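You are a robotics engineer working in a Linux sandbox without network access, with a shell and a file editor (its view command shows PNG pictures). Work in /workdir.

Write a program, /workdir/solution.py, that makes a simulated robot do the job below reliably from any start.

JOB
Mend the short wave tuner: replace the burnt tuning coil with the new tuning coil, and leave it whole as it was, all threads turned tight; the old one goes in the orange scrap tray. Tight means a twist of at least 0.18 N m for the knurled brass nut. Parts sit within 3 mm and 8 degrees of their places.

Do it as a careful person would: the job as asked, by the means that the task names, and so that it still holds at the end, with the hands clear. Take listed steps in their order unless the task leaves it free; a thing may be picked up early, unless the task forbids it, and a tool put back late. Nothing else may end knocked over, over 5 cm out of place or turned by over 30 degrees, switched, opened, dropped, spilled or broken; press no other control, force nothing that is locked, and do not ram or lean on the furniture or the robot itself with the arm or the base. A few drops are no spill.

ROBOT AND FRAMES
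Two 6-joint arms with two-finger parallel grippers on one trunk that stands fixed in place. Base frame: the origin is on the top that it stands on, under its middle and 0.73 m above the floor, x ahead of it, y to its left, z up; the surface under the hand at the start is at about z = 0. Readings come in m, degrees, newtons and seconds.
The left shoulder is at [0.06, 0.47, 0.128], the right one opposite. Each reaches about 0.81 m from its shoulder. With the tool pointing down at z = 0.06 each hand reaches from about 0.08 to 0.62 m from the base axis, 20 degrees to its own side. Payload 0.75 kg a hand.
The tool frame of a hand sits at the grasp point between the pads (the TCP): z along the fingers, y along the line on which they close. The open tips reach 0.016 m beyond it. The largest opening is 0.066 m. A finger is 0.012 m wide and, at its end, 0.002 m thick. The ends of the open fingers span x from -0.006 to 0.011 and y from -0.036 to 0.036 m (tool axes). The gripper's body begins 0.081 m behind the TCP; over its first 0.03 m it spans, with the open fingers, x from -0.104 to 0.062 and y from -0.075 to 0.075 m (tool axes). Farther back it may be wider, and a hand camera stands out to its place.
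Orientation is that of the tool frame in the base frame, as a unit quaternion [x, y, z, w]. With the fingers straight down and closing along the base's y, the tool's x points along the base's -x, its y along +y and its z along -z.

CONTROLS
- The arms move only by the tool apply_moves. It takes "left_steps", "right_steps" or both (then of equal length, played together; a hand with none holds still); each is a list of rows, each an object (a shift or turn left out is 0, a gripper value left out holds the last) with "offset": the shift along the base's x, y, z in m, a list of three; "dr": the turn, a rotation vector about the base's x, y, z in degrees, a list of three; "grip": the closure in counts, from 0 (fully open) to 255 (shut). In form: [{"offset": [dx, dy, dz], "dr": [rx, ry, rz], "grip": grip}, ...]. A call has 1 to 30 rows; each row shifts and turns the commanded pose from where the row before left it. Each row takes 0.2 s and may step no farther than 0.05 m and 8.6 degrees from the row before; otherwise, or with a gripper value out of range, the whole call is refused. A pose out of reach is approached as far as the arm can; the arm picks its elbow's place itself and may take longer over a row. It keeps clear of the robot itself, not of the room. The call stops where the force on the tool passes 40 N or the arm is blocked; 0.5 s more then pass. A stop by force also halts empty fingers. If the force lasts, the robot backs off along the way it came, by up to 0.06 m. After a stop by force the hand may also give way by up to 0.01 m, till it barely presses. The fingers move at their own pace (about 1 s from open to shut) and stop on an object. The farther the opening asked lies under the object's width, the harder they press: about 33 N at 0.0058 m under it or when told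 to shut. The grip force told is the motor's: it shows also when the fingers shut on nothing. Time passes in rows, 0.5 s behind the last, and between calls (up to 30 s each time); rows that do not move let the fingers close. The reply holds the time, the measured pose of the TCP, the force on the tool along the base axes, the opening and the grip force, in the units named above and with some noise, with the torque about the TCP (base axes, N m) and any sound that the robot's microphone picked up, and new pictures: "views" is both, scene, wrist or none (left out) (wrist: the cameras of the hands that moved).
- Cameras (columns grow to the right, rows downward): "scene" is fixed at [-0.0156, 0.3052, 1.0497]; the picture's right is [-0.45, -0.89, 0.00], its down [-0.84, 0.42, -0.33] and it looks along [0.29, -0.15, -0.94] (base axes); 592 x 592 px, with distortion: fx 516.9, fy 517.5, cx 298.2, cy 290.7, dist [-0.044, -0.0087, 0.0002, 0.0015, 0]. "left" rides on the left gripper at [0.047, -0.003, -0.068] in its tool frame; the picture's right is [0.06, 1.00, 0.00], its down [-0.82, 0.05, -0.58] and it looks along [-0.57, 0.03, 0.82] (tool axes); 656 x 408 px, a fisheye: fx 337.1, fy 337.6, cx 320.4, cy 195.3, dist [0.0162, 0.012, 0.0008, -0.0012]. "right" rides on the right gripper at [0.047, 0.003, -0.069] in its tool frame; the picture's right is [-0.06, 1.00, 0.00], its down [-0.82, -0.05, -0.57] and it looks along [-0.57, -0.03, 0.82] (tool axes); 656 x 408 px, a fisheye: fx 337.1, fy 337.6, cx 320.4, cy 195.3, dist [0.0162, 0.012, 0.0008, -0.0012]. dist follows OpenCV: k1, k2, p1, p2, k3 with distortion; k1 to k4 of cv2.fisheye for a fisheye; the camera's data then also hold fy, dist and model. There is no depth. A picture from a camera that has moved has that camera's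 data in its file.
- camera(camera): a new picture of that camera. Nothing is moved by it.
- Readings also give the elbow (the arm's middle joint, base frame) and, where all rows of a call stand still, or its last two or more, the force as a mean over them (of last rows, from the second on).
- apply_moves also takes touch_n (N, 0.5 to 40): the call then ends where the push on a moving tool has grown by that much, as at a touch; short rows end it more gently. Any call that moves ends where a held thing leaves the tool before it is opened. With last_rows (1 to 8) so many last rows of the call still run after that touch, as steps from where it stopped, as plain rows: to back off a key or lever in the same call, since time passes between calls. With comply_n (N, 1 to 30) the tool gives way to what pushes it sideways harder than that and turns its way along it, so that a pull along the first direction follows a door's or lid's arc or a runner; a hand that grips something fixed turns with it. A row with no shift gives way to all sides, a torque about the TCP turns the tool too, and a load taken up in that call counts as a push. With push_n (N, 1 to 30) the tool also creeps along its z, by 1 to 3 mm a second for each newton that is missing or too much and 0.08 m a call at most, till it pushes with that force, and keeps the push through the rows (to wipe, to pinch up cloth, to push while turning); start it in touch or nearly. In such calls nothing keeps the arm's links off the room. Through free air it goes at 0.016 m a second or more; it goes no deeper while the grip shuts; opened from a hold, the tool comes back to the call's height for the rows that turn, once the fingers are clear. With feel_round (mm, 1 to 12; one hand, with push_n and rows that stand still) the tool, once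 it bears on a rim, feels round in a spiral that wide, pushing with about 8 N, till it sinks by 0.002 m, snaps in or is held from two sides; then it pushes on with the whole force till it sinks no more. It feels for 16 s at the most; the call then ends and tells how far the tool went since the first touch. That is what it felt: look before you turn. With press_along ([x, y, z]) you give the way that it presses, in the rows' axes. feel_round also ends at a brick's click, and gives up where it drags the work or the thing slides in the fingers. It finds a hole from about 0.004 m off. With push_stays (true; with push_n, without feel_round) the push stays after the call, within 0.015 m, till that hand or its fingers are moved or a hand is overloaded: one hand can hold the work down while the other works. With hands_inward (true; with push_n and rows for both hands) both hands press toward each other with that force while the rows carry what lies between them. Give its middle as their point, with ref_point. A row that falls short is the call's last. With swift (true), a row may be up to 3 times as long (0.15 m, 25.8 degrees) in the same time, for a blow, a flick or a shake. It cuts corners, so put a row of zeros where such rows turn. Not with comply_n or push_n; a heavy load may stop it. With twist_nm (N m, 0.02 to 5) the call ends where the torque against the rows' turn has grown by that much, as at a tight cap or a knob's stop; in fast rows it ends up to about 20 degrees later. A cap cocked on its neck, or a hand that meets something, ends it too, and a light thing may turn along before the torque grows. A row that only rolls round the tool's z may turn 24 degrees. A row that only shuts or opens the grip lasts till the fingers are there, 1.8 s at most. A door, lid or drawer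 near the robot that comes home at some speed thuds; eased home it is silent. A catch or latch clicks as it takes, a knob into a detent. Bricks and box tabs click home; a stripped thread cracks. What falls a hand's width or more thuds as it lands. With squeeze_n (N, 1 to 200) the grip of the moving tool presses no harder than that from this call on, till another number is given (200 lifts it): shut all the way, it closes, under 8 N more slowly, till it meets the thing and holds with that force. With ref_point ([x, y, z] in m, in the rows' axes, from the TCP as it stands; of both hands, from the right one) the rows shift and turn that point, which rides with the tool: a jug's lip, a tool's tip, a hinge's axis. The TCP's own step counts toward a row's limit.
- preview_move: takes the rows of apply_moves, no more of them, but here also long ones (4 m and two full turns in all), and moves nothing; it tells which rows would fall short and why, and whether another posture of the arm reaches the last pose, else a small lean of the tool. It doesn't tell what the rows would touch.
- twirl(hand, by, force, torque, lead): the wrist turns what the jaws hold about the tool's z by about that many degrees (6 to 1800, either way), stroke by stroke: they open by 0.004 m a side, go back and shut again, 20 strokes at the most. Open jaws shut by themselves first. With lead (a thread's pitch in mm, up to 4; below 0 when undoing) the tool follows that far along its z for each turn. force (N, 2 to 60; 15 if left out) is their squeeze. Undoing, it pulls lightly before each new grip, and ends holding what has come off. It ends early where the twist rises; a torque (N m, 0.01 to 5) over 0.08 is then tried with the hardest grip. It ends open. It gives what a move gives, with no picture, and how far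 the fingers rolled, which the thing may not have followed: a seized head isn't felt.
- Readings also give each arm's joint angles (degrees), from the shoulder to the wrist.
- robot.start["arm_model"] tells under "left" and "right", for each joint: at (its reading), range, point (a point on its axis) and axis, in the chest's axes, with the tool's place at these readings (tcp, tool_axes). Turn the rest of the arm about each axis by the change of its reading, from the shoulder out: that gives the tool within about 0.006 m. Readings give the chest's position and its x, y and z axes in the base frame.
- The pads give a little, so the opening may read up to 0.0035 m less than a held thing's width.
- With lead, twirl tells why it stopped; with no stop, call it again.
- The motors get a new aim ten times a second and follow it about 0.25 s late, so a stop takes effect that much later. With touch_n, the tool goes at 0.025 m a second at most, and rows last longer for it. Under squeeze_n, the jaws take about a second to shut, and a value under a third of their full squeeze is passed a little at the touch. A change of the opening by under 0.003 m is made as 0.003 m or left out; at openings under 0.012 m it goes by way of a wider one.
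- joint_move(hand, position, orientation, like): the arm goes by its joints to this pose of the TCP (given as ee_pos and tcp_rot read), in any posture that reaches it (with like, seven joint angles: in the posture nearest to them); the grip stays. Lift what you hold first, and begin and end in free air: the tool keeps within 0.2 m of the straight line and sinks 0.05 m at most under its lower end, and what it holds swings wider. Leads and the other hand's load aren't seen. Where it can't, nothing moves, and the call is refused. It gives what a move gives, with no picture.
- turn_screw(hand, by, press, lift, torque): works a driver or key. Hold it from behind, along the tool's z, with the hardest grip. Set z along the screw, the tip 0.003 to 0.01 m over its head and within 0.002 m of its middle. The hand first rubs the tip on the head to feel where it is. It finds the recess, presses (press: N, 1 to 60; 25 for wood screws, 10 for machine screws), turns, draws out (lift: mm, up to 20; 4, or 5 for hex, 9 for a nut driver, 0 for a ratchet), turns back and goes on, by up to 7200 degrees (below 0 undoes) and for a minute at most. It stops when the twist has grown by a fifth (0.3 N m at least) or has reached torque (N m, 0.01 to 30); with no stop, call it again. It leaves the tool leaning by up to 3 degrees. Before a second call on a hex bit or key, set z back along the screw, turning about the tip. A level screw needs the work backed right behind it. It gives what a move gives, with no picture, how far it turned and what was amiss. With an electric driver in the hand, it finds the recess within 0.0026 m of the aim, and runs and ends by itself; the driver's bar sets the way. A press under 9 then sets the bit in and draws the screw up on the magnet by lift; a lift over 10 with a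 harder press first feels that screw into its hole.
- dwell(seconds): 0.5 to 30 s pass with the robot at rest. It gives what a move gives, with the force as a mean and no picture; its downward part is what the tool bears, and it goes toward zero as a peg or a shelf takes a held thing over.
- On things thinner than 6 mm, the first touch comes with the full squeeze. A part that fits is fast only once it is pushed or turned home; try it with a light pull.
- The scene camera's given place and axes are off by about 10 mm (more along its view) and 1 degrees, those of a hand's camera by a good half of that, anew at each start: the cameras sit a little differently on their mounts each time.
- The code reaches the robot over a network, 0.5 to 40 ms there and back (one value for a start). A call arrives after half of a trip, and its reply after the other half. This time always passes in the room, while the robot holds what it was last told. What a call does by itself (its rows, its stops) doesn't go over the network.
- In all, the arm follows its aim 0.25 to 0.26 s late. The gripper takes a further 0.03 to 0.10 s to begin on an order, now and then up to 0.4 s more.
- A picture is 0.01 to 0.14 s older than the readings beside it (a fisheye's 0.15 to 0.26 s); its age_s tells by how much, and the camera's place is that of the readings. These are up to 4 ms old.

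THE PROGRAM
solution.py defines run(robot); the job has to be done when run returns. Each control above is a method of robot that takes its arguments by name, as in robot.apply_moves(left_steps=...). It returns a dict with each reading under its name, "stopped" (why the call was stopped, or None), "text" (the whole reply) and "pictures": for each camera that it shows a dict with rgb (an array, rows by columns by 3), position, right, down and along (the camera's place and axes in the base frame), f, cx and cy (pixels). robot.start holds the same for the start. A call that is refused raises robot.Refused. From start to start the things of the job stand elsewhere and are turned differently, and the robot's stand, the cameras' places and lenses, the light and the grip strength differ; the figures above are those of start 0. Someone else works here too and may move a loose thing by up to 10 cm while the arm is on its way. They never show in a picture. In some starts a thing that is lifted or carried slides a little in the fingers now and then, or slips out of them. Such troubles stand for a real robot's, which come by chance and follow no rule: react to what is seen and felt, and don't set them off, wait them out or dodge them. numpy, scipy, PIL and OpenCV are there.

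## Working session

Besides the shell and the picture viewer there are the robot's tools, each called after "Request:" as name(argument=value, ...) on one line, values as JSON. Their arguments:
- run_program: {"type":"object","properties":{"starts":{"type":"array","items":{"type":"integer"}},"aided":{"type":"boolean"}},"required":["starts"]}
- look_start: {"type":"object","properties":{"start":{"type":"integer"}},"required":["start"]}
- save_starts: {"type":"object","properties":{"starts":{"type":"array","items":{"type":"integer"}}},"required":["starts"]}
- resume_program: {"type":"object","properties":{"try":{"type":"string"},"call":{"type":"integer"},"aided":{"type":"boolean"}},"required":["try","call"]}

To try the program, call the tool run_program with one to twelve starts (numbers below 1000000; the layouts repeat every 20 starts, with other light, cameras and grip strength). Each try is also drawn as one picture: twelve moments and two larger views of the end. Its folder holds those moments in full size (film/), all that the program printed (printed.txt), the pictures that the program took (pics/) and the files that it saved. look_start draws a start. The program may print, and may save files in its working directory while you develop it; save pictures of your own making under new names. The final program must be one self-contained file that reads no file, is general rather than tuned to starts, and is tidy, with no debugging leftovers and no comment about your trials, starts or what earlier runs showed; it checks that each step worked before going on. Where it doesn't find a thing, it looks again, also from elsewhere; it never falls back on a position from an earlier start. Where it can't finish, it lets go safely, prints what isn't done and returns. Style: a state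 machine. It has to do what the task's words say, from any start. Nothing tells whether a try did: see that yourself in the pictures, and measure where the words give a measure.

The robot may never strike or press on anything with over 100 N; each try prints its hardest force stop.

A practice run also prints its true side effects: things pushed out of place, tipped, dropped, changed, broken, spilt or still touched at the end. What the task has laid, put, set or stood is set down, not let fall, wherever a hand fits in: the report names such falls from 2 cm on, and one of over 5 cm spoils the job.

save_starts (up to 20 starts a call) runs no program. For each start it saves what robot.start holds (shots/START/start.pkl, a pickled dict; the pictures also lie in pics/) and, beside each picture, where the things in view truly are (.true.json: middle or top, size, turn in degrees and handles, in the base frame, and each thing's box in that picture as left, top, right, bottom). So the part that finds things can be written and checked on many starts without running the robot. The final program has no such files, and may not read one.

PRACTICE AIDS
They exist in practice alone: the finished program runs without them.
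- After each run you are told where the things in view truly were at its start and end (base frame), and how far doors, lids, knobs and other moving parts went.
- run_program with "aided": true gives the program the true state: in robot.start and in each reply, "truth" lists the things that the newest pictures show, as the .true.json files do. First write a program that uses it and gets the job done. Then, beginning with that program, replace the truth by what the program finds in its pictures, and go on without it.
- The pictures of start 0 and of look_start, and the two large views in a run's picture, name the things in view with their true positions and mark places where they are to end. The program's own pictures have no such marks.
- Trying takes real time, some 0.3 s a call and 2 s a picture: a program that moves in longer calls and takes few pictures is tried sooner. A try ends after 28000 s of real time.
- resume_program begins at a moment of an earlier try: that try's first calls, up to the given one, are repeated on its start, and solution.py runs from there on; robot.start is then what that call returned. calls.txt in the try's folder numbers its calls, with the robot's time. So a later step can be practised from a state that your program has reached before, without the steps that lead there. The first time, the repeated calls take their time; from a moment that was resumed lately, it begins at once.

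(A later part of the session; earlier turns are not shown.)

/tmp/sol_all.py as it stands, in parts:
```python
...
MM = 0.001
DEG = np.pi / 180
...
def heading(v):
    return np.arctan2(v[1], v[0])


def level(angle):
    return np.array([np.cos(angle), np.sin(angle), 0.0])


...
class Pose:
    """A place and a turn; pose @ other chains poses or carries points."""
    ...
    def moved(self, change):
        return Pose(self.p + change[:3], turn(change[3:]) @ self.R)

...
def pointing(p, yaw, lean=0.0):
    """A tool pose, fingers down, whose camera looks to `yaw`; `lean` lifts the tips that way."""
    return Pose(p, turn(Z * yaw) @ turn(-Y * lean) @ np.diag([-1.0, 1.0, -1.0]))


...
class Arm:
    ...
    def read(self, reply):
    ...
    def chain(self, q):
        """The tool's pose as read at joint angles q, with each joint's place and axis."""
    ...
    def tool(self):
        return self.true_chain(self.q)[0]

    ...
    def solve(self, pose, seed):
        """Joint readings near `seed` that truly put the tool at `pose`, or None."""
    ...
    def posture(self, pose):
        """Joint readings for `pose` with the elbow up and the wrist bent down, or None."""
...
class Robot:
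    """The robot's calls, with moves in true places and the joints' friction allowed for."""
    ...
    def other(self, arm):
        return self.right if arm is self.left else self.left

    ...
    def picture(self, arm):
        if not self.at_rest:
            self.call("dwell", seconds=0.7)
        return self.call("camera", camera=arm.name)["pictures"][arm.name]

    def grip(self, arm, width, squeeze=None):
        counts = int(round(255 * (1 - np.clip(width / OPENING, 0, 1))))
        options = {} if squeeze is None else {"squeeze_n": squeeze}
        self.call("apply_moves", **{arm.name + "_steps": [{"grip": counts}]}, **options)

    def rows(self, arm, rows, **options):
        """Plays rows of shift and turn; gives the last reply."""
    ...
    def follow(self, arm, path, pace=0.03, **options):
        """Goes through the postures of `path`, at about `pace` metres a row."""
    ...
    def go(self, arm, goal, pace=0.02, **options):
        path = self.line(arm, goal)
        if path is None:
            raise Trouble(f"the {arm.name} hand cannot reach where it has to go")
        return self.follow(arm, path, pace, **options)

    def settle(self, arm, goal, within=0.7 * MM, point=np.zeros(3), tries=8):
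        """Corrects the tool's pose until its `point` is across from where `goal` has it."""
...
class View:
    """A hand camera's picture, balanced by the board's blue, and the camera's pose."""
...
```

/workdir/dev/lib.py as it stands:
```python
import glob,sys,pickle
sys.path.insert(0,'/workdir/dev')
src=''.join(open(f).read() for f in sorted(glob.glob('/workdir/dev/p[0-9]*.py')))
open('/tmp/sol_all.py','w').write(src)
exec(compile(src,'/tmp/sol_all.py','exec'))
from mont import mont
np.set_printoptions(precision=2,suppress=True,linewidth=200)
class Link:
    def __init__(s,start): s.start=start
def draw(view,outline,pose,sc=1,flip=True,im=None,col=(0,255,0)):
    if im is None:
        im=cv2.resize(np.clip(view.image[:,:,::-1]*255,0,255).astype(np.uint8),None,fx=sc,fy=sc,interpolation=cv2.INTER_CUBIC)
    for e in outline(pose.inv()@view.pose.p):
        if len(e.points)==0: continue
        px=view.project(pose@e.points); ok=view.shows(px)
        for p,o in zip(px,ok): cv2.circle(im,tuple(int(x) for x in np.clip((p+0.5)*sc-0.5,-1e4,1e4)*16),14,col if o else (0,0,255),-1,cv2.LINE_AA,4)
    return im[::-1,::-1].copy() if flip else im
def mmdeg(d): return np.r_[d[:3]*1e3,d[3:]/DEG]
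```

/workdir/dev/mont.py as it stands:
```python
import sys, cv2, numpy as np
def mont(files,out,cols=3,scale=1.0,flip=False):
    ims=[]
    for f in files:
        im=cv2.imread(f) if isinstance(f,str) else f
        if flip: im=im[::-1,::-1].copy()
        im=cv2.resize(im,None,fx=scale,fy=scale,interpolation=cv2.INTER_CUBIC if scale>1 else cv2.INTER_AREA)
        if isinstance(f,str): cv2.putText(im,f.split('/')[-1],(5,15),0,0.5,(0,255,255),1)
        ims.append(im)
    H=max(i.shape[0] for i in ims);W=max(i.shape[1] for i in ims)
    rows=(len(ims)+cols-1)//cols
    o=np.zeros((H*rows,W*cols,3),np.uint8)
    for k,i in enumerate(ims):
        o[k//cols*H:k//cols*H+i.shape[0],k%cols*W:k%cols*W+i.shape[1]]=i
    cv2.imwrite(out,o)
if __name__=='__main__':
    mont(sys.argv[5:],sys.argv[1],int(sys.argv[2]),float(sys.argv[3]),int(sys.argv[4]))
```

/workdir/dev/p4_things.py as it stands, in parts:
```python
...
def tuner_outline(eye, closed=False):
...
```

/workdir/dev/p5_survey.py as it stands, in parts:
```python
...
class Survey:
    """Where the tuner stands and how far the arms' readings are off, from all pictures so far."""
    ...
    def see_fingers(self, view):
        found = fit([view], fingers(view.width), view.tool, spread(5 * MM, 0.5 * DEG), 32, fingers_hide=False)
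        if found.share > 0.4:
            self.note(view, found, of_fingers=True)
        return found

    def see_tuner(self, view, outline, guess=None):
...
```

```bash
cd /workdir; python3 - <<'EOF'
import json
for i in range(20):
    d={t['name']:t for t in json.load(open(f'shots/{i}/pics/000_scene.true.json'))['things']}
    for h in ('left','right'):
        for t in json.load(open(f'shots/{i}/pics/000_{h}.true.json'))['things']: d.setdefault(t['name'],t)
    c=d['new tuning coil']
    print(i,'tuner y',d['tuner case']['centre'][1],'coil',c['centre'],c['yaw'],c['tilt'],'rel y %.3f'%(c['centre'][1]-d['tuner case']['centre'][1]))
EOF
cat > dev/build.sh <<'EOF'
#!/bin/bash
# usage: build.sh [extra files]; concatenates the parts into solution.py
cd /workdir
cat dev/p[0-9]*.py "$@" > solution.py
python3 -c "import ast;ast.parse(open('solution.py').read())" && wc -l solution.py
EOF
chmod +x dev/build.sh
cat > dev/x_common.py <<'EOF'


import pickle
np.set_printoptions(precision=1, suppress=True, linewidth=200)


class Logged:
    def __init__(self, link):
        self.link, self.start, self.log = link, link.start, [("start", {}, link.start)]
        self.Refused = link.Refused

    def __getattr__(self, name):
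        def call(**k):
            r = getattr(self.link, name)(**k)
            self.log.append((name, k, r))
            return r
        return call


def md(d):
    return np.r_[d[:3] * 1e3, d[3:] / DEG]


def truth(reply, name):
    t = reply.get("truth") or []
    if isinstance(t, dict):
        t = t.get("things", t)
    for x in t:
        if x["name"] == name and "centre" in x:
            return x


class X0:
    def __init__(s, link):
        s.link = Logged(link)
        s.r = Robot(s.link)
        s.S = Survey(s.r)
        t = truth(link.start, "tuner case")
        s.S.tuner = Pose([0.345, t["centre"][1] - 0.04, 0])
        for a in s.r.arms:
            v = View(link.start["pictures"][a.name], a)
            s.S.see_fingers(v)

    def look(s, a, closed=None):
        v = View(s.r.picture(a), a)
        if closed is not None:
            T = s.S.tuner
            f = s.S.see_tuner(v, lambda e: tuner_outline(e, closed))
            print(len(s.link.log) - 1, "look", a.name, f.found, round(f.share, 2), (f.pose @ (Z * .14) - T @ (Z * .14)) * 1e3)
        return v

    def joint(s, a, pose, pace=0.04):
        q = a.posture(pose)
        assert q is not None, "no posture"
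        return s.r.follow(a, np.linspace(a.q, q, 20)[1:], pace)

    def rel(s, a):
        return (s.S.tuner.inv() @ a.tool).p * 1e3

    def say(s, tag, a, r):
        print(len(s.link.log) - 1, tag, "at", s.rel(a), "w %.1f" % (a.width * 1e3), "F", a.force, "T", (a.torque * 100).round(), "t", r["time_s"], r["stopped"])

    def yaw(s, a, p):
        return heading(p - a.shoulder)

    def save(s):
        pickle.dump(s.link.log, open("log.pkl", "wb"))
EOF
cat > dev/x1.py <<'EOF'


def run(link):
    x = X0(link); r, S = x.r, x.S
    try:
        a, o = r.right, r.left
        x.joint(o, pointing([0.25, 0.3, 0.22], -0.6))
        x.look(a, True)
        rod = S.tuner.p; yaw = x.yaw(a, rod)
        for dy, lean, h, back in ((0.5, 0.1, 0.21, 0.0), (-0.7, 0.0, 0.2, -0.02), (0, 0, 0.175, 0)):
            x.joint(a, pointing(S.tuner.p + Z * h - back * level(yaw), yaw + dy, lean)); x.look(a, True)
        r.grip(a, 0.04)
        goal = pointing(S.tuner @ (Z * 0.165), yaw)
        goal = goal + (-goal.R[:, 0] * 0.002)
        print(r.settle(a, goal)); x.look(a, True); print(r.settle(a, goal))
        goal = goal + Z * (0.1465 - 0.165)
        print(r.settle(a, goal)); x.look(a, True); print(r.settle(a, goal))
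        x.joint(o, pointing(S.tuner @ np.array([-0.07, 0.12, 0.14]), -1.1, 0.7)); x.look(o)
        for k in range(3):
            rep = r.call("twirl", hand="right", by=-360, force=20, lead=-1.0)
            x.say("twirl", a, rep); print(rep["text"][:900])
            x.look(a); x.look(o)
            if a.width < 0.028: break
    finally:
        x.save()
EOF
dev/build.sh dev/x_common.py dev/x1.py
```

```text
0 tuner y 0.1 coil [0.284, 0.272, 0.026] -174.0 90 rel y 0.172
1 tuner y 0.1 coil [0.339, 0.415, 0.026] -175.0 90 rel y 0.315
2 tuner y 0.0 coil [0.265, 0.208, 0.026] 176.0 90 rel y 0.208
3 tuner y 0.0 coil [0.256, 0.197, 0.026] -177.0 90 rel y 0.197
4 tuner y 0.1 coil [0.27, 0.275, 0.026] 177.0 90 rel y 0.175
5 tuner y -0.05 coil [0.346, 0.277, 0.026] -175.0 90 rel y 0.327
6 tuner y 0.0 coil [0.384, 0.223, 0.026] 7.0 90 rel y 0.223
7 tuner y 0.05 coil [0.346, 0.378, 0.026] 179.0 90 rel y 0.328
8 tuner y 0.1 coil [0.306, 0.268, 0.026] 177.0 90 rel y 0.168
9 tuner y 0.0 coil [0.389, 0.214, 0.026] 176.0 90 rel y 0.214
10 tuner y 0.0 coil [0.294, 0.243, 0.026] 176.0 90 rel y 0.243
11 tuner y 0.0 coil [0.384, 0.281, 0.026] 176.0 90 rel y 0.281
12 tuner y 0.05 coil [0.38, 0.281, 0.026] -2.0 90 rel y 0.231
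13 tuner y 0.0 coil [0.363, 0.301, 0.026] -174.0 90 rel y 0.301
14 tuner y 0.1 coil [0.279, 0.228, 0.026] -174.0 90 rel y 0.128
15 tuner y -0.05 coil [0.329, 0.136, 0.026] -114.0 90 rel y 0.186
16 tuner y 0.1 coil [0.382, 0.266, 0.026] 176.0 90 rel y 0.166
17 tuner y -0.05 coil [0.292, 0.147, 0.026] 180.0 90 rel y 0.197
18 tuner y 0.1 coil [0.273, 0.231, 0.026] -174.0 90 rel y 0.131
19 tuner y -0.05 coil [0.364, 0.26, 0.026] 175.0 90 rel y 0.310
750 solution.py
```

Request:
run_program(starts=[2], aided=true)

```text
start 2: the program ran to its end; ended at 85 s after 40 calls; force stops 0; side effects: tuner nut is still touched; picture: runs/007_start2/film.png
truly, at the start (base frame, m): screening can middle [0.345, -0.04, 0.092], turned -90.0 degrees; new tuning coil middle [0.265, 0.208, 0.026], turned 176.0 degrees; knurled brass nut middle [0.345, -0.04, 0.134], turned -90.0 degrees; orange scrap tray top [0.345, -0.28, 0.014], turned -90.0 degrees; tuner case middle [0.345, 0.0, 0.076], turned -90.0 degrees; orange scrap tray middle [0.345, -0.28, 0.025], turned -90.0 degrees; tuner repair board middle [0.365, 0.0, 0.01], turned -90.0 degrees; tuner leaflet middle [0.645, 0.228, 0.133], turned -90.0 degrees; blue antistatic t-shirt middle [0.635, -0.118, 0.049], its own corners (two of the hem, then the upper outer ends) [[0.543, -0.126, 0.01], [0.645, -0.098, 0.007], [0.554, -0.246, 0.017], [0.567, -0.058, 0.006]], the middle of its top edge [0.743, -0.149, 0.01], 12% lying open; washing basket middle [0.643, -0.14, 0.06], turned -90.0 degrees; yellow measuring lead middle [0.462, -0.472, 0.002]
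truly, at the end (base frame, m): screening can middle [0.345, -0.04, 0.092], turned -90.0 degrees; new tuning coil middle [0.265, 0.208, 0.026], turned 177.0 degrees; knurled brass nut middle [0.345, -0.04, 0.135], turned 27.0 degrees; tuner case middle [0.345, 0.0, 0.076], turned -90.0 degrees; tuner repair board middle [0.365, 0.0, 0.01], turned -90.0 degrees; orange scrap tray middle [0.345, -0.28, 0.025], turned -90.0 degrees; blue antistatic t-shirt middle [0.635, -0.118, 0.049], its own corners (two of the hem, then the upper outer ends) [[0.543, -0.126, 0.01], [0.645, -0.098, 0.007], [0.554, -0.246, 0.017], [0.567, -0.058, 0.006]], the middle of its top edge [0.743, -0.149, 0.01], 12% lying open; washing basket middle [0.643, -0.14, 0.06], turned -90.0 degrees; tuner leaflet middle [0.645, 0.228, 0.133], turned -90.0 degrees
3 look right 100 0.66 [ 6.1 -0.2  2.4]
6 look right 155 0.89 [-7.4  3.7 -0.1]
9 look right 140 1.0 [-0.4 -0.2 -0.6]
12 look right 150 0.9 [ 0.1  0.6 -0. ]
True
20 look right 133 0.92 [-0.   0.1 -0.3]
True
False
30 look right 120 0.86 [-0.   0.1  0. ]
True
37 twirl at [ -1.5  -0.9 146.6] w 25.2 F [4.1 5.1 3.1] T [-1. -3. -7.] t 84.0 the arm has no room for the strokes
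time_s: 84.0
left_ee_pos: [0.2726, 0.0807, 0.1309]
left_tcp_rot: [0.495, 0.802, -0.179, 0.282]
left_wrist_force: [0.2, -0.9, 0.0]
left_ft_torque: [0.04, 0.0, -0.02]
left_gripper_width: 0.066
left_grasp_force: 0.0
left_joint angles: [60.3, -1.0, 0.0, 119.4, 6.0, 22.8, -7.8]
left_elbow: [0.0871, 0.4229, 0.4292]
right_ee_pos: [0.3418, -0.0393, 0.1469]
right_tcp_rot: [0.957, 0.289, 0.006, -0.008]
right_wrist_force: [4.1, 5.1, 3.1]
right_ft_torque: [-0.01, -0.03, -0.07]
right_gripper_width: 0.0252
right_grasp_force: 17.8
right_joint angles: [56.7, 32.4, 0.0, 58.2, 0.2, 88.3, -156.9]
right_elbow: [0.1759, -0.2941, 0.3491]
chest position: [-0.0002, 0.0001, 0.1279]
chest axes: [[1.0, 0.0, 0.0], [0.0, 1.0, 0.0], [0.0, 0.0, 1.0]]
fingers rolled: -176.0
strokes: 6
stopped: the arm has no room for the strokes
```

```bash
cd /workdir; cat runs/007_start2/calls.txt | cut -c1-150 | tail -30; ls runs/007_start2/pics | grep png; python3 dev/mont.py /tmp/m.png 2 1.2 1 $(ls runs/007_start2/pics/*.png | tail -4)
```

```text
11 16.4 s dwell
12 16.4 s camera
13 17.6 s apply_moves
14 18.5 s apply_moves
15 19.2 s apply_moves
16 19.9 s apply_moves
17 20.6 s apply_moves
18 21.4 s apply_moves
19 22.6 s dwell
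20 22.6 s camera
21 23.3 s apply_moves
22 24.0 s apply_moves
23 24.8 s apply_moves
24 25.7 s apply_moves
25 26.4 s apply_moves
26 27.1 s apply_moves
27 27.8 s apply_moves
28 28.5 s apply_moves
29 29.7 s dwell
30 29.7 s camera
31 30.5 s apply_moves
32 31.2 s apply_moves
33 31.9 s apply_moves
34 34.8 s apply_moves
35 36.0 s dwell
36 36.0 s camera
37 84.0 s twirl
38 85.2 s dwell
39 85.2 s camera
40 85.2 s camera
000_left.png
000_right.png
000_scene.png
003_right.png
007_right.png
011_right.png
014_right.png
023_right.png
035_right.png
042_left.png
046_right.png
047_left.png
```

View /tmp/m.png

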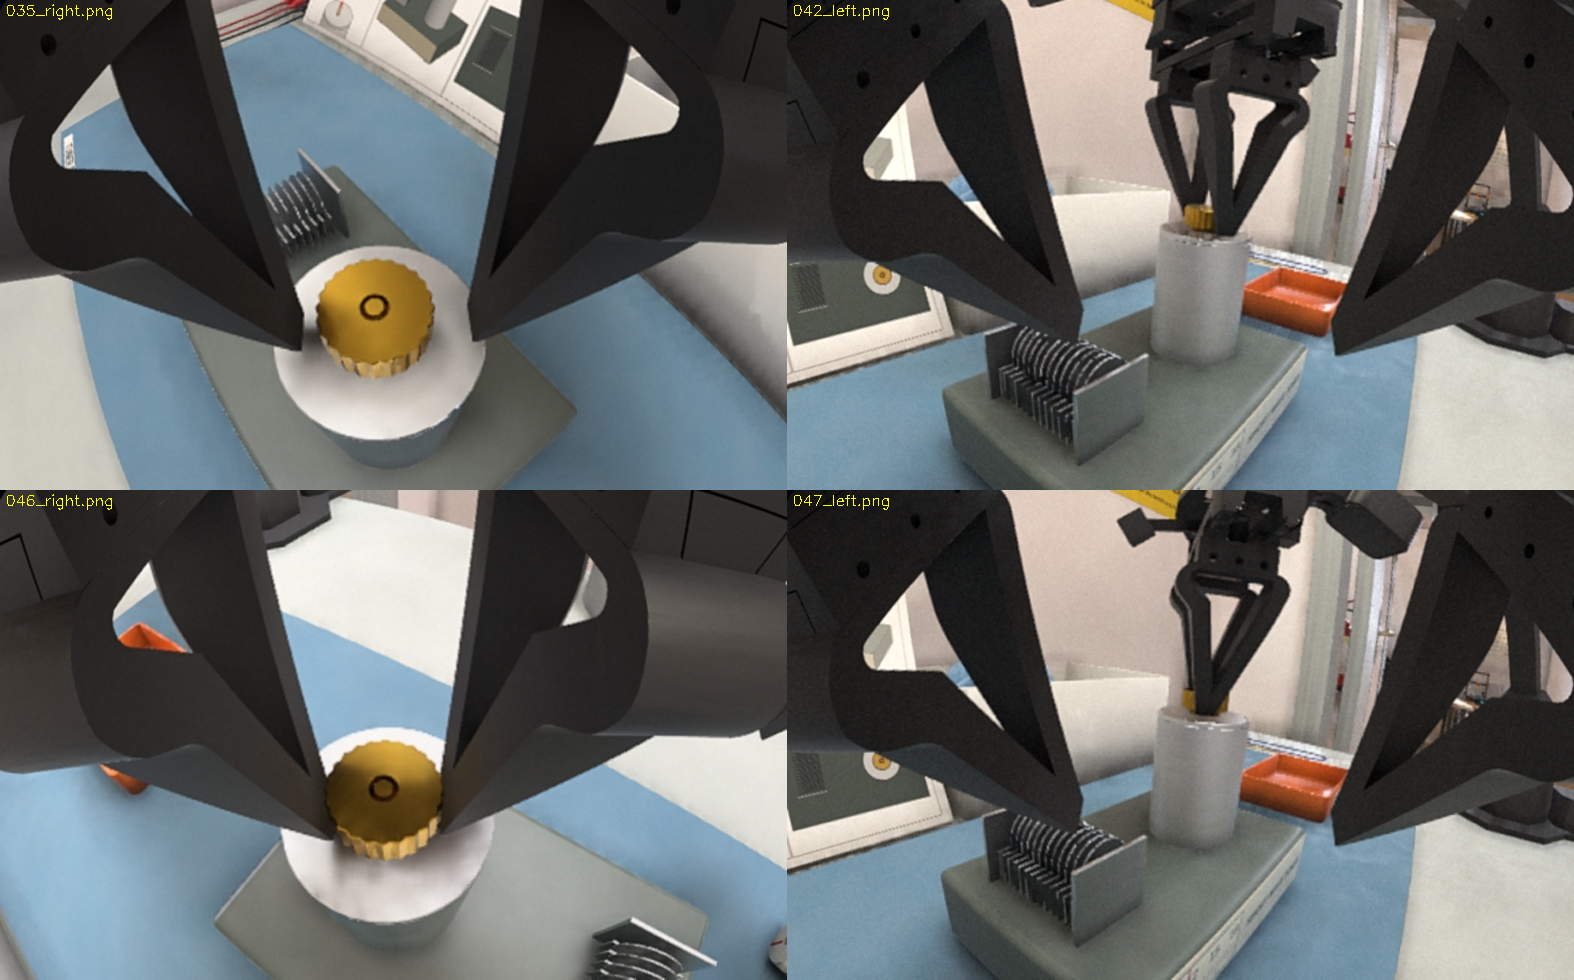

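```bash
cd /workdir/dev; cat > t_log.py <<'EOF'
from lib import *
L=pickle.load(open(sys.argv[1]+'/log.pkl','rb')); h=sys.argv[2]; lo,hi=int(sys.argv[3]),int(sys.argv[4])
robot=Robot(Link(L[0][2])); a=getattr(robot,h); cmd=a.chain(a.q)[0]; qc=a.q.copy()
for i,(n,k,r) in enumerate(L):
    if 'left_ee_pos' not in r: continue
    q0=a.q; a.read(r); qc0=qc
    for row in k.get(h+'_steps',[]):
        cmd=cmd.moved(np.r_[row.get('offset',[0,0,0]),np.array(row.get('dr',[0,0,0]))*DEG]); qc=a.solve(cmd,qc)
    if lo<=i<=hi: print(i,n[:5],'dcmd',(qc-qc0)/DEG,'dq',(a.q-q0)/DEG,'lag',(qc-a.q)/DEG,'dp',(a.chain(a.q)[0].p-a.chain(q0)[0].p)*1e3)
EOF
python3 t_log.py ../runs/007_start2 right 9 35
```

```text
10 apply dcmd [ -0.89 -15.28  31.25   1.75 -17.65 -39.77] dq [ -0.71 -12.49  27.54   2.37 -15.68 -39.42] lag [ 0.24 -0.97 -0.43 -1.02  0.09 -0.01] dp [-13.48 -17.49 -24.8 ]
11 dwell dcmd [0. 0. 0. 0. 0. 0.] dq [-0.01 -0.01  0.   -0.    0.01 -0.  ] lag [ 0.24 -0.96 -0.44 -1.02  0.08 -0.01] dp [ 0.01 -0.08  0.09]
13 apply dcmd [0. 0. 0. 0. 0. 0.] dq [-0.03 -0.05  0.02 -0.19  0.03 -0.02] lag [ 0.27 -0.91 -0.46 -0.82  0.05  0.01] dp [ 0.64 -0.69  0.3 ]
14 apply dcmd [ 0.75  1.5   1.19 -1.06 -1.89 -0.11] dq [ 0.45  0.02  1.21 -1.01 -2.   -0.11] lag [ 0.57  0.57 -0.48 -0.87  0.16  0.  ] dp [ 1.36  3.02 -6.49]
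15 apply dcmd [-0.4   0.5  -0.49  0.16  0.21 -0.01] dq [ 0.02  0.58  0.06 -0.03  0.29 -0.18] lag [ 0.15  0.49 -1.03 -0.68  0.07  0.17] dp [-0.51 -0.67 -5.54]
16 apply dcmd [-0.11 -0.49 -0.34  0.12 -0.07  0.41] dq [ 0.01  0.14 -0.88  0.01  0.38  0.01] lag [ 0.04 -0.14 -0.49 -0.57 -0.38  0.57] dp [0.72 1.32 3.35]
17 apply dcmd [-0.12 -0.59  0.56  0.12 -0.46  0.18] dq [-0.03  0.02  0.17  0.11 -1.01  0.37] lag [-0.05 -0.75 -0.1  -0.57  0.17  0.38] dp [ 1.56  2.58 -1.03]
18 apply dcmd [-0.09 -0.23  0.38  0.01  0.55 -0.41] dq [-0.22  0.01  0.11  0.23  0.8  -0.08] lag [ 0.08 -0.99  0.17 -0.78 -0.08  0.05] dp [-0.69 -3.29 -0.69]
19 dwell dcmd [0. 0. 0. 0. 0. 0.] dq [-0.01 -0.01  0.03  0.01  0.02 -0.06] lag [ 0.09 -0.98  0.14 -0.79 -0.1   0.12] dp [-0.04 -0.15 -0.08]
21 apply dcmd [ 0.41 -0.41  4.13 -0.24 -3.96 -0.03] dq [ 0.01 -0.33  4.29 -0.16 -3.89 -0.02] lag [ 0.49 -1.06 -0.03 -0.87 -0.16  0.11] dp [  0.01  -0.87 -19.51]
22 apply dcmd [ 0.39  0.01 -0.82 -0.09 -0.   -0.06] dq [ 0.26 -0.09  0.09 -0.18  0.11 -0.1 ] lag [ 0.62 -0.96 -0.94 -0.77 -0.27  0.15] dp [-1.85  0.36  0.37]
23 apply dcmd [-0.4   0.55 -0.34  0.15 -0.13  0.31] dq [ 0.02 -0.02 -0.02  0.3  -0.4   0.01] lag [ 0.2  -0.39 -1.27 -0.92 -0.01  0.45] dp [-0.19  1.88  0.28]
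24 apply dcmd [-0.15  0.52 -0.35 -0.2   0.28  0.1 ] dq [ 0.01  0.04 -0.35 -0.25  0.1   0.  ] lag [ 0.05  0.09 -1.27 -0.87  0.18  0.55] dp [1.16 0.28 1.47]
25 apply dcmd [-0.15  0.07 -0.03  0.16  0.2   0.03] dq [-0.03  0.01 -0.01 -0.06  0.2  -0.01] lag [-0.07  0.15 -1.29 -0.65  0.18  0.59] dp [ 0.06 -0.81 -0.01]
26 apply dcmd [-0.12  0.06 -0.01  0.12 -0.01  0.05] dq [-0.06  0.01 -0.21  0.03  0.07  0.02] lag [-0.14  0.2  -1.09 -0.56  0.1   0.62] dp [0.62 0.16 1.02]
27 apply dcmd [-0.06  0.03  0.52  0.09 -0.09  0.03] dq [-0.33 -0.    0.01  0.31 -0.08  0.07] lag [ 0.13  0.24 -0.59 -0.78  0.1   0.58] dp [ 1.78 -0.86 -0.  ]
28 apply dcmd [ 0.4   0.04  0.21 -0.22 -0.01 -0.32] dq [ 0.    0.01  0.01 -0.08 -0.1   0.  ] lag [ 0.53  0.28 -0.39 -0.91  0.19  0.27] dp [ 0.41  0.11 -0.09]
29 dwell dcmd [0. 0. 0. 0. 0. 0.] dq [-0.   -0.    0.06  0.   -0.04 -0.  ] lag [ 0.53  0.28 -0.45 -0.91  0.23  0.27] dp [-0.03 -0.05 -0.3 ]
31 apply dcmd [ 0.26  0.04  0.13 -0.12  0.15 -0.05] dq [ 0.18  0.    0.18 -0.23  0.2   0.03] lag [ 0.61  0.32 -0.5  -0.81  0.18  0.18] dp [-1.42 -0.65 -1.02]
32 apply dcmd [ 0.08  0.04 -0.38  0.16 -0.05 -0.04] dq [ 0.04  0.16 -0.06  0.21  0.46  0.02] lag [ 0.66  0.2  -0.82 -0.86 -0.32  0.13] dp [-1.61 -0.53 -1.12]
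33 apply dcmd [ 0.05 -0.83  0.04 -0.17 -0.51 -0.04] dq [ 0.04 -0.02  0.02 -0.06 -0.48  0.01] lag [ 0.66 -0.61 -0.79 -0.97 -0.35  0.07] dp [0.77 1.43 0.1 ]
34 apply dcmd [0. 0. 0. 0. 0. 0.] dq [ 0.05 -0.04 -0.01 -0.   -0.13 -0.04] lag [ 0.61 -0.57 -0.78 -0.96 -0.21  0.11] dp [-0.1   0.66  0.43]
35 dwell dcmd [0. 0. 0. 0. 0. 0.] dq [ 0.    0.01 -0.07  0.    0.04  0.  ] lag [ 0.61 -0.58 -0.71 -0.97 -0.25  0.11] dp [0.02 0.13 0.3 ]
```

```bash
cd /workdir; cat >> dev/x_common.py <<'EOF'

    def roll(s, a, angle, step=12 * DEG, rise=0.0, **k):
        n = int(np.ceil(abs(angle) / step)); axis = a.chain(a.q)[0].axis
        return s.r.rows(a, [np.r_[Z * rise / n, axis * angle / n]] * n, **k)

    def start_at_nut(s, a, roll):
        x, r, S = s, s.r, s.S
        o = r.other(a)
        x.joint(o, pointing([0.25, 0.33 if o is r.left else -0.33, 0.22], -0.6 if o is r.left else 0.6))
        x.look(a, True)
        rod = S.tuner.p; yaw = x.yaw(a, rod)
        for dy, lean, h, back in ((0.5, 0.1, 0.21, 0.0), (-0.7, 0.0, 0.2, -0.02), (roll, 0, 0.175, 0)):
            x.joint(a, pointing(S.tuner.p + Z * h - back * level(yaw), yaw + dy, lean)); x.look(a, True)
        r.grip(a, 0.04)
        goal = pointing(S.tuner @ (Z * 0.165), yaw + roll)
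        r.settle(a, goal, 1.5 * MM); x.look(a, True)
        goal = goal + Z * (0.147 - 0.165)
        r.settle(a, goal)
        return goal
EOF
cat > dev/x2.py <<'EOF'


def run(link):
    x = X0(link); r, S = x.r, x.S
    try:
        a, o = r.right, r.left
        goal = x.start_at_nut(a, -90 * DEG)
        for k in range(8):
            r.grip(a, 0, 25); v = x.look(a); x.say("gripped", a, x.link.log[-2][2])
            for j in range(6 if k == 0 else 2):
                rep = x.roll(a, -(30 if k == 0 else 90) * DEG); x.say("rolled q5=%.0f" % (a.q[5] / DEG), a, rep)
            v = x.look(a); t = truth(x.link.log[-1][2], "knurled brass nut"); print(t["centre"], t["yaw"], t["tilt"])
            here = a.tool
            rep = r.rows(a, [np.r_[Z * 0.004, 0, 0, 0]] * 4); x.say("pulled", a, rep)
            if a.tool.p[2] > here.p[2] + 0.005:
                x.look(a); break
            rep = r.rows(a, [np.r_[-Z * 0.004, 0, 0, 0]] * 4)
            r.grip(a, 0.036); x.roll(a, 180 * DEG, 20 * DEG)
            goal = goal + Z * (t["centre"][2] + 0.0125 - goal.p[2])
            r.settle(a, goal, 1 * MM)
    finally:
        x.save()
EOF
dev/build.sh dev/x_common.py dev/x2.py
```

```text
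766 solution.py
```

Request:
run_program(starts=[2], aided=true)

```text
start 2: the program ran to its end; ended at 68 s after 59 calls; force stops 0; side effects: tuner nut is still touched; picture: runs/008_start2/film.png
truly, at the start (base frame, m): screening can middle [0.345, -0.04, 0.092], turned -90.0 degrees; new tuning coil middle [0.265, 0.208, 0.026], turned 176.0 degrees; knurled brass nut middle [0.345, -0.04, 0.134], turned -90.0 degrees; orange scrap tray top [0.345, -0.28, 0.014], turned -90.0 degrees; tuner case middle [0.345, 0.0, 0.076], turned -90.0 degrees; orange scrap tray middle [0.345, -0.28, 0.025], turned -90.0 degrees; tuner repair board middle [0.365, 0.0, 0.01], turned -90.0 degrees; tuner leaflet middle [0.645, 0.228, 0.133], turned -90.0 degrees; blue antistatic t-shirt middle [0.635, -0.118, 0.049], its own corners (two of the hem, then the upper outer ends) [[0.543, -0.126, 0.01], [0.645, -0.098, 0.007], [0.554, -0.246, 0.017], [0.567, -0.058, 0.006]], the middle of its top edge [0.743, -0.149, 0.01], 12% lying open; washing basket middle [0.643, -0.14, 0.06], turned -90.0 degrees; yellow measuring lead middle [0.462, -0.472, 0.002]
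truly, at the end (base frame, m): screening can middle [0.34, -0.044, 0.097], turned -124.0 degrees; new tuning coil middle [0.265, 0.208, 0.026], turned 121.0 degrees; knurled brass nut middle [0.34, -0.042, 0.141], turned 80.0 degrees; orange scrap tray top [0.345, -0.28, 0.014], turned -90.0 degrees; tuner case middle [0.341, -0.004, 0.079], turned -92.0 degrees; tuner repair board middle [0.365, 0.0, 0.01], turned -90.0 degrees; orange scrap tray middle [0.345, -0.28, 0.025], turned -90.0 degrees; blue antistatic t-shirt middle [0.635, -0.118, 0.049], its own corners (two of the hem, then the upper outer ends) [[0.543, -0.126, 0.01], [0.645, -0.098, 0.007], [0.554, -0.246, 0.017], [0.567, -0.058, 0.006]], the middle of its top edge [0.743, -0.149, 0.01], 12% lying open; washing basket middle [0.643, -0.14, 0.06], turned -90.0 degrees; black measuring lead middle [0.461, 0.472, 0.002]; red measuring lead middle [0.461, 0.525, 0.002]; tuner leaflet middle [0.645, 0.228, 0.133], turned -90.0 degrees; black test plug middle [0.592, 0.458, 0.007], turned -90.0 degrees; black test plug middle [0.592, 0.486, 0.007], turned -90.0 degrees; red test plug middle [0.592, 0.511, 0.007], turned -90.0 degrees
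3 look right 103 0.68 [ 6.1 -0.2  2.3]
6 look right 155 0.89 [-7.3  3.7 -0. ]
9 look right 136 0.99 [-0.4 -0.1 -0.3]
12 look right 127 0.82 [-0.   0.3 -0.3]
16 look right 108 0.79 [-0.   0.3  0.2]
22 gripped at [  0.3   0.2 146.2] w 25.1 F [-3.6 -6.3 -0.4] T [17. -9.  7.] t 25.0 None
23 rolled q5=64 at [ -0.4   0.1 146.1] w 23.7 F [-4.5 -4.5  0.5] T [ -6. -12.  -8.] t 26.7 None
24 rolled q5=34 at [ -0.3  -0.  146.1] w 23.7 F [-2.8 -2.3  0.8] T [-19. -15.  -8.] t 27.9 None
25 rolled q5=4 at [  0.1  -0.4 146.1] w 23.7 F [-2.8 -3.9 -0.8] T [-19. -29.  -8.] t 29.0 None
26 rolled q5=-26 at [  0.5  -0.4 146.2] w 23.8 F [-4.5 -5.   0.1] T [ -4. -42.  -7.] t 30.1 None
27 rolled q5=-56 at [  0.7  -0.2 146.5] w 23.8 F [-0.9 -0.2  3. ] T [-15. -10.  -7.] t 31.2 None
28 rolled q5=-86 at [  0.9  -0.2 146.5] w 23.7 F [-2.2 -3.5  0.3] T [-6.  4. -2.] t 32.3 None
[0.345, -0.04, 0.135] 78.0 0
31 pulled at [  1.1  -0.2 146.9] w 23.8 F [ -4.6  -3.8 -12.8] T [ 32. -19.   1.] t 34.9 None
39 gripped at [  0.1   0.2 147.7] w 23.7 F [3.7 5.9 0.9] T [-3. 22. -9.] t 43.6 None
40 rolled q5=5 at [  0.4   0.4 148. ] w 23.7 F [ 0.3 -0.2 -4. ] T [ 13. -38. -11.] t 45.7 None
41 rolled q5=-86 at [  0.8   0.3 148.9] w 23.9 F [-1.6 -2.4 -4.2] T [ 38. -32. -11.] t 47.8 None
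[0.345, -0.04, 0.135] -102.0 0
44 pulled at [ -4.2   0.7 152.5] w 24.1 F [ -5.4  -5.1 -17.5] T [ 29. -22.   0.] t 50.4 None
52 gripped at [ -2.6  -4.2 146.7] w 23.8 F [ 0.8  1.  -0.6] T [-20.  14.  -4.] t 59.7 None
53 rolled q5=4 at [ -2.5  -0.6 147.2] w 24.1 F [-2.6 -1.3 -4.8] T [ 10. -39.  -8.] t 61.8 None
54 rolled q5=-87 at [ -5.5  -1.2 148.5] w 24.2 F [-5.7 -6.8 -1.7] T [ 15. -24. -13.] t 64.0 None
[0.34, -0.043, 0.136] 79.0 0
57 pulled at [ -5.6  -0.2 153.7] w 24.2 F [ -5.8  -6.4 -18.8] T [ 25. -18.   1.] t 66.6 None
```

```bash
cd /workdir
cat > dev/x2.py <<'EOF'


def run(link):
    x = X0(link); r, S = x.r, x.S
    try:
        a, o = r.right, r.left
        goal = x.start_at_nut(a, -120 * DEG)
        for k in range(24):
            r.grip(a, 0, 25)
            rep = x.roll(a, -240 * DEG, 20 * DEG)
            here = a.tool
            rep = r.go(a, here + Z * 0.005, 0.003); x.say("pulled %d" % k, a, rep)
            v = x.look(a); t = truth(x.link.log[-1][2], "knurled brass nut"); print("   nut", t["centre"], t["yaw"], t["tilt"])
            if a.tool.p[2] > here.p[2] + 0.003:
                rep = r.go(a, here + Z * 0.012, 0.003); x.say("pulled more", a, rep); x.look(a)
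                break
            rep = r.rows(a, [np.r_[-Z * 0.004, 0, 0, 0]] * 2)
            r.grip(a, 0.036); x.roll(a, 240 * DEG, 20 * DEG)
            goal = goal + Z * (t["centre"][2] + 0.0125 - goal.p[2])
            r.settle(a, goal, 1 * MM)
    finally:
        x.save()
EOF
dev/build.sh dev/x_common.py dev/x2.py
```

```text
766 solution.py
```

Request:
run_program(starts=[2], aided=true)

```text
start 2: the program ran to its end; ended at 177 s after 151 calls; force stops 0; side effects: tuner nut is still touched; picture: runs/009_start2/film.png
truly, at the start (base frame, m): screening can middle [0.345, -0.04, 0.092], turned -90.0 degrees; new tuning coil middle [0.265, 0.208, 0.026], turned 176.0 degrees; knurled brass nut middle [0.345, -0.04, 0.134], turned -90.0 degrees; orange scrap tray top [0.345, -0.28, 0.014], turned -90.0 degrees; tuner case middle [0.345, 0.0, 0.076], turned -90.0 degrees; orange scrap tray middle [0.345, -0.28, 0.025], turned -90.0 degrees; tuner repair board middle [0.365, 0.0, 0.01], turned -90.0 degrees; tuner leaflet middle [0.645, 0.228, 0.133], turned -90.0 degrees; blue antistatic t-shirt middle [0.635, -0.118, 0.049], its own corners (two of the hem, then the upper outer ends) [[0.543, -0.126, 0.01], [0.645, -0.098, 0.007], [0.554, -0.246, 0.017], [0.567, -0.058, 0.006]], the middle of its top edge [0.743, -0.149, 0.01], 12% lying open; washing basket middle [0.643, -0.14, 0.06], turned -90.0 degrees; yellow measuring lead middle [0.462, -0.472, 0.002]
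truly, at the end (base frame, m): screening can middle [0.344, -0.043, 0.092], turned -93.0 degrees; new tuning coil middle [0.265, 0.208, 0.026], turned 175.0 degrees; knurled brass nut middle [0.343, -0.04, 0.153], turned 63.0 degrees; orange scrap tray top [0.345, -0.28, 0.014], turned -90.0 degrees; tuner case middle [0.345, -0.002, 0.076], turned -92.0 degrees; tuner repair board middle [0.365, 0.0, 0.01], turned -90.0 degrees; orange scrap tray middle [0.345, -0.28, 0.025], turned -90.0 degrees; blue antistatic t-shirt middle [0.635, -0.118, 0.049], its own corners (two of the hem, then the upper outer ends) [[0.543, -0.126, 0.01], [0.645, -0.098, 0.007], [0.554, -0.246, 0.017], [0.567, -0.058, 0.006]], the middle of its top edge [0.743, -0.149, 0.01], 12% lying open; washing basket middle [0.643, -0.14, 0.06], turned -90.0 degrees; black measuring lead middle [0.461, 0.472, 0.002]; red measuring lead middle [0.461, 0.525, 0.002]; tuner leaflet middle [0.645, 0.228, 0.133], turned -90.0 degrees; black test plug middle [0.592, 0.458, 0.007], turned -90.0 degrees; black test plug middle [0.592, 0.486, 0.007], turned -90.0 degrees; red test plug middle [0.592, 0.511, 0.007], turned -90.0 degrees
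3 look right 100 0.66 [ 6.1 -0.2  2.3]
6 look right 153 0.87 [-7.3  3.7 -0. ]
9 look right 138 0.99 [-0.5 -0.1 -0.6]
12 look right 115 0.82 [0.  0.4 0.1]
17 look right 100 0.81 [-0.1  0.3  0.1]
21 pulled 0 at [  0.1  -0.8 148. ] w 24.1 F [  1.9   1.9 -10.6] T [25. -3. -7.] t 28.1 None
   nut [0.345, -0.042, 0.135] 151.0 0
34 pulled 1 at [  3.8  -0.8 148.3] w 24.1 F [ -0.7  -4.1 -11.6] T [ 36. -15.  -5.] t 43.2 None
   nut [0.345, -0.042, 0.136] 21.0 0
48 pulled 2 at [  3.8  -0.9 149.1] w 24.1 F [-0.6 -1.1 -9.8] T [ 34. -13.  -9.] t 59.5 None
   nut [0.345, -0.042, 0.136] -113.0 0
64 pulled 3 at [  5.5  -1.2 152.5] w 23.9 F [ 2.5  2.6 -8.5] T [ 35. -17.  -9.] t 77.1 None
   nut [0.345, -0.042, 0.137] 114.0 0
80 pulled 4 at [  1.   -1.3 149.9] w 25.7 F [-1.3 -1.3 -7.3] T [ 27. -15.  -8.] t 94.7 None
   nut [0.345, -0.042, 0.138] -7.0 0
96 pulled 5 at [  1.4  -1.3 152.1] w 24.1 F [-2.5 -6.1 -6.6] T [40. -2. -8.] t 111.8 None
   nut [0.345, -0.042, 0.138] -121.0 0
106 pulled 6 at [  1.8  -1.7 153.5] w 24.1 F [ -2.6  -4.8 -14.2] T [ 29. -17.  -7.] t 124.9 None
   nut [0.343, -0.042, 0.139] 110.0 0
122 pulled 7 at [  1.3  -1.5 154.1] w 24.2 F [-1.1 -0.7 -6.4] T [ 35. -11.  -5.] t 143.0 None
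   nut [0.343, -0.042, 0.139] -23.0 0
132 pulled 8 at [  1.7  -1.7 153.7] w 24.1 F [ -0.1  -0.2 -11.1] T [ 41. -17.  -6.] t 156.8 None
   nut [0.343, -0.042, 0.14] -158.0 0
146 pulled 9 at [  2.5  -1.1 156.9] w 23.7 F [-3.4 -7.7 -2.8] T [ 7. -1. -3.] t 173.0 None
   nut [0.344, -0.042, 0.145] 63.0 5
149 pulled more at [  1.9   0.1 164.4] w 23.7 F [-4.  -5.7 -3.9] T [ 0. -2. -6.] t 175.7 None
```

```bash
cd /workdir
cat >> dev/x_common.py <<'EOF'

    def nut_off(s, a):
        x, r, S = s, s.r, s.S
        goal = x.start_at_nut(a, -120 * DEG)
        for k in range(14):
            r.grip(a, 0, 20)
            rep = x.roll(a, -240 * DEG, 20 * DEG)
            here = a.tool
            if k >= 8:
                rep = r.go(a, here + Z * 0.006, 0.003)
                if a.tool.p[2] > here.p[2] + 0.003:
                    rep = r.go(a, here + Z * 0.03, 0.01); x.say("nut off %d" % k, a, rep)
                    break
                rep = r.rows(a, [np.r_[-Z * 0.004, 0, 0, 0]] * 2)
            r.grip(a, 0.036); x.roll(a, 240 * DEG, 20 * DEG)
            goal = goal + Z * 0.00066
            r.settle(a, goal, 1 * MM, tries=3)

    def put(s, a, p, z, lean=0.0):
        x, r = s, s.r
        yaw = x.yaw(a, p)
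        x.joint(a, pointing([p[0], p[1], max(a.tool.p[2], 0.17)], yaw, lean))
        r.go(a, pointing([p[0], p[1], z + 0.012], yaw, lean))
        rep = r.go(a, pointing([p[0], p[1], z - 0.004], yaw, lean), 0.004); x.say("put", a, rep)
        r.grip(a, min(a.width + 0.02, 0.066))
        r.go(a, pointing([p[0], p[1], 0.18], yaw, lean), 0.03)

    def can_off(s, a, lean=25 * DEG):
        x, r, S = s, s.r, s.S
        yaw = x.yaw(a, S.tuner.p)
        r.grip(a, 0.066)
        x.joint(a, pointing(S.tuner @ (Z * 0.18) - 0.02 * level(yaw), yaw, lean)); x.look(a, False)
        goal = pointing(S.tuner @ (Z * 0.115), yaw, lean)
        r.go(a, goal); r.settle(a, goal, 1 * MM); x.look(a, False)
        r.grip(a, 0, 12); x.look(a)
        rep = r.go(a, goal + Z * 0.02, 0.005); x.say("can up", a, rep)
        rep = r.go(a, goal + Z * 0.105, 0.015); x.say("can up", a, rep); x.look(a)
EOF
cat > dev/x3.py <<'EOF'


def run(link):
    x = X0(link); r, S = x.r, x.S
    try:
        a, o = r.right, r.left
        x.nut_off(a); x.look(a)
        x.put(a, S.tuner @ np.array([-0.09, -0.13, 0]), 0.0285); x.look(a)
        x.can_off(a)
        x.put(a, S.tuner @ np.array([0.1, -0.13, 0]), 0.069, 25 * DEG); x.look(a)
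        yaw = x.yaw(a, S.tuner.p)
        for dy, lean, h, back in ((0, 0.4, 0.17, 0.02), (0, 0.1, 0.17, -0.02), (0.5, 0.6, 0.13, 0.05), (0.0, 0.9, 0.10, 0.05), (-0.6, 0.9, 0.10, 0.05)):
            x.joint(a, pointing(S.tuner.p + Z * h - back * level(yaw + dy), yaw + dy, lean)); x.look(a, False)
    finally:
        x.save()
EOF
dev/build.sh dev/x_common.py dev/x3.py
```

```text
796 solution.py
```

Request:
run_program(starts=[2], aided=true)

```text
start 2: the program ran to its end; ended at 192 s after 138 calls; force stops 0; side effects: none; picture: runs/010_start2/film.png
truly, at the start (base frame, m): screening can middle [0.345, -0.04, 0.092], turned -90.0 degrees; new tuning coil middle [0.265, 0.208, 0.026], turned 176.0 degrees; knurled brass nut middle [0.345, -0.04, 0.134], turned -90.0 degrees; orange scrap tray top [0.345, -0.28, 0.014], turned -90.0 degrees; tuner case middle [0.345, 0.0, 0.076], turned -90.0 degrees; orange scrap tray middle [0.345, -0.28, 0.025], turned -90.0 degrees; tuner repair board middle [0.365, 0.0, 0.01], turned -90.0 degrees; tuner leaflet middle [0.645, 0.228, 0.133], turned -90.0 degrees; blue antistatic t-shirt middle [0.635, -0.118, 0.049], its own corners (two of the hem, then the upper outer ends) [[0.543, -0.126, 0.01], [0.645, -0.098, 0.007], [0.554, -0.246, 0.017], [0.567, -0.058, 0.006]], the middle of its top edge [0.743, -0.149, 0.01], 12% lying open; washing basket middle [0.643, -0.14, 0.06], turned -90.0 degrees; yellow measuring lead middle [0.462, -0.472, 0.002]
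truly, at the end (base frame, m): screening can middle [0.444, -0.172, 0.046], turned -155.0 degrees; new tuning coil middle [0.265, 0.208, 0.026], turned 178.0 degrees; knurled brass nut middle [0.256, -0.173, 0.017], turned -55.0 degrees; burnt tuning coil middle [0.345, -0.04, 0.088], turned -90.0 degrees; orange scrap tray top [0.345, -0.28, 0.014], turned -90.0 degrees; tuner case middle [0.345, 0.0, 0.076], turned -90.0 degrees; tuner repair board middle [0.365, 0.0, 0.01], turned -90.0 degrees; orange scrap tray middle [0.345, -0.28, 0.025], turned -90.0 degrees; black measuring lead middle [0.461, 0.472, 0.002]; blue antistatic t-shirt middle [0.635, -0.118, 0.049], its own corners (two of the hem, then the upper outer ends) [[0.543, -0.126, 0.01], [0.645, -0.098, 0.007], [0.554, -0.246, 0.017], [0.567, -0.058, 0.006]], the middle of its top edge [0.743, -0.149, 0.01], 12% lying open; washing basket middle [0.643, -0.14, 0.06], turned -90.0 degrees; red measuring lead middle [0.461, 0.525, 0.002]; black test plug middle [0.592, 0.458, 0.007], turned -90.0 degrees; tuner leaflet middle [0.645, 0.228, 0.133], turned -90.0 degrees; black test plug middle [0.592, 0.486, 0.007], turned -90.0 degrees; red test plug middle [0.592, 0.511, 0.007], turned -90.0 degrees
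3 look right 100 0.66 [ 6.1 -0.2  2.3]
6 look right 153 0.87 [-7.3  3.7 -0. ]
9 look right 136 0.99 [-0.5 -0.2 -0.5]
12 look right 119 0.84 [0.1 0.3 0.1]
17 look right 105 0.83 [-0.2  0.4 -0.1]
93 nut off 9 at [ -0.5  -0.8 185.7] w 23.8 F [-3.7 -7.  -3.4] T [ 0. -4.  7.] t 131.3 None
98 put at [ -90.4 -131.4   29.6] w 23.8 F [-1.7 -3.6 15.2] T [-12.  17.   9.] t 141.4 None
106 look right 50 0.56 [-0.9  2.6  1.6]
109 look right 41 0.48 [ 0.2  1.1 -0.6]
113 can up at [ -1.1  -1.3 129.9] w 51.7 F [ 0.9  2.2 -2.6] T [ 0. -5.  5.] t 158.2 None
114 can up at [  1.5   2.3 222.7] w 51.7 F [ 0.  -0.2 -2.6] T [ 6. -2.  4.] t 160.6 None
119 put at [  99.9 -131.1   70.2] w 51.7 F [-3.6 -3.7  9.7] T [-14.   2.  -5.] t 168.2 None
126 look right 71 0.8 [-1.   1.9  1.4]
129 look right 79 0.95 [ 0.1 -0.4 -0.4]
132 look right 91 0.8 [-0.3  0.1 -0. ]
135 look right 61 0.59 [-0.2  0.   0.8]
138 look right 45 0.46 [-0.9  0.3  0.3]
```

```bash
cd /workdir; python3 dev/mont.py /tmp/m.png 3 0.9 1 $(ls runs/010_start2/pics/*.png | tail -12); python3 - <<'EOF'
import pickle
L=pickle.load(open('/workdir/runs/010_start2/log.pkl','rb'))
print([t for t in L[-1][2]['truth'] if 'coil' in t['name']])
EOF
```

```text
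[{'name': 'new tuning coil', 'centre': [0.265, 0.208, 0.026], 'size': [0.031, 0.033, 0.06], 'yaw': 178.0, 'tilt': 90, 'foot_top_z': [0.01, 0.041]}, {'name': 'burnt tuning coil', 'centre': [0.345, -0.04, 0.088], 'size': [0.031, 0.033, 0.06], 'yaw': -90.0, 'tilt': 0, 'foot_top_z': [0.058, 0.118]}]
```

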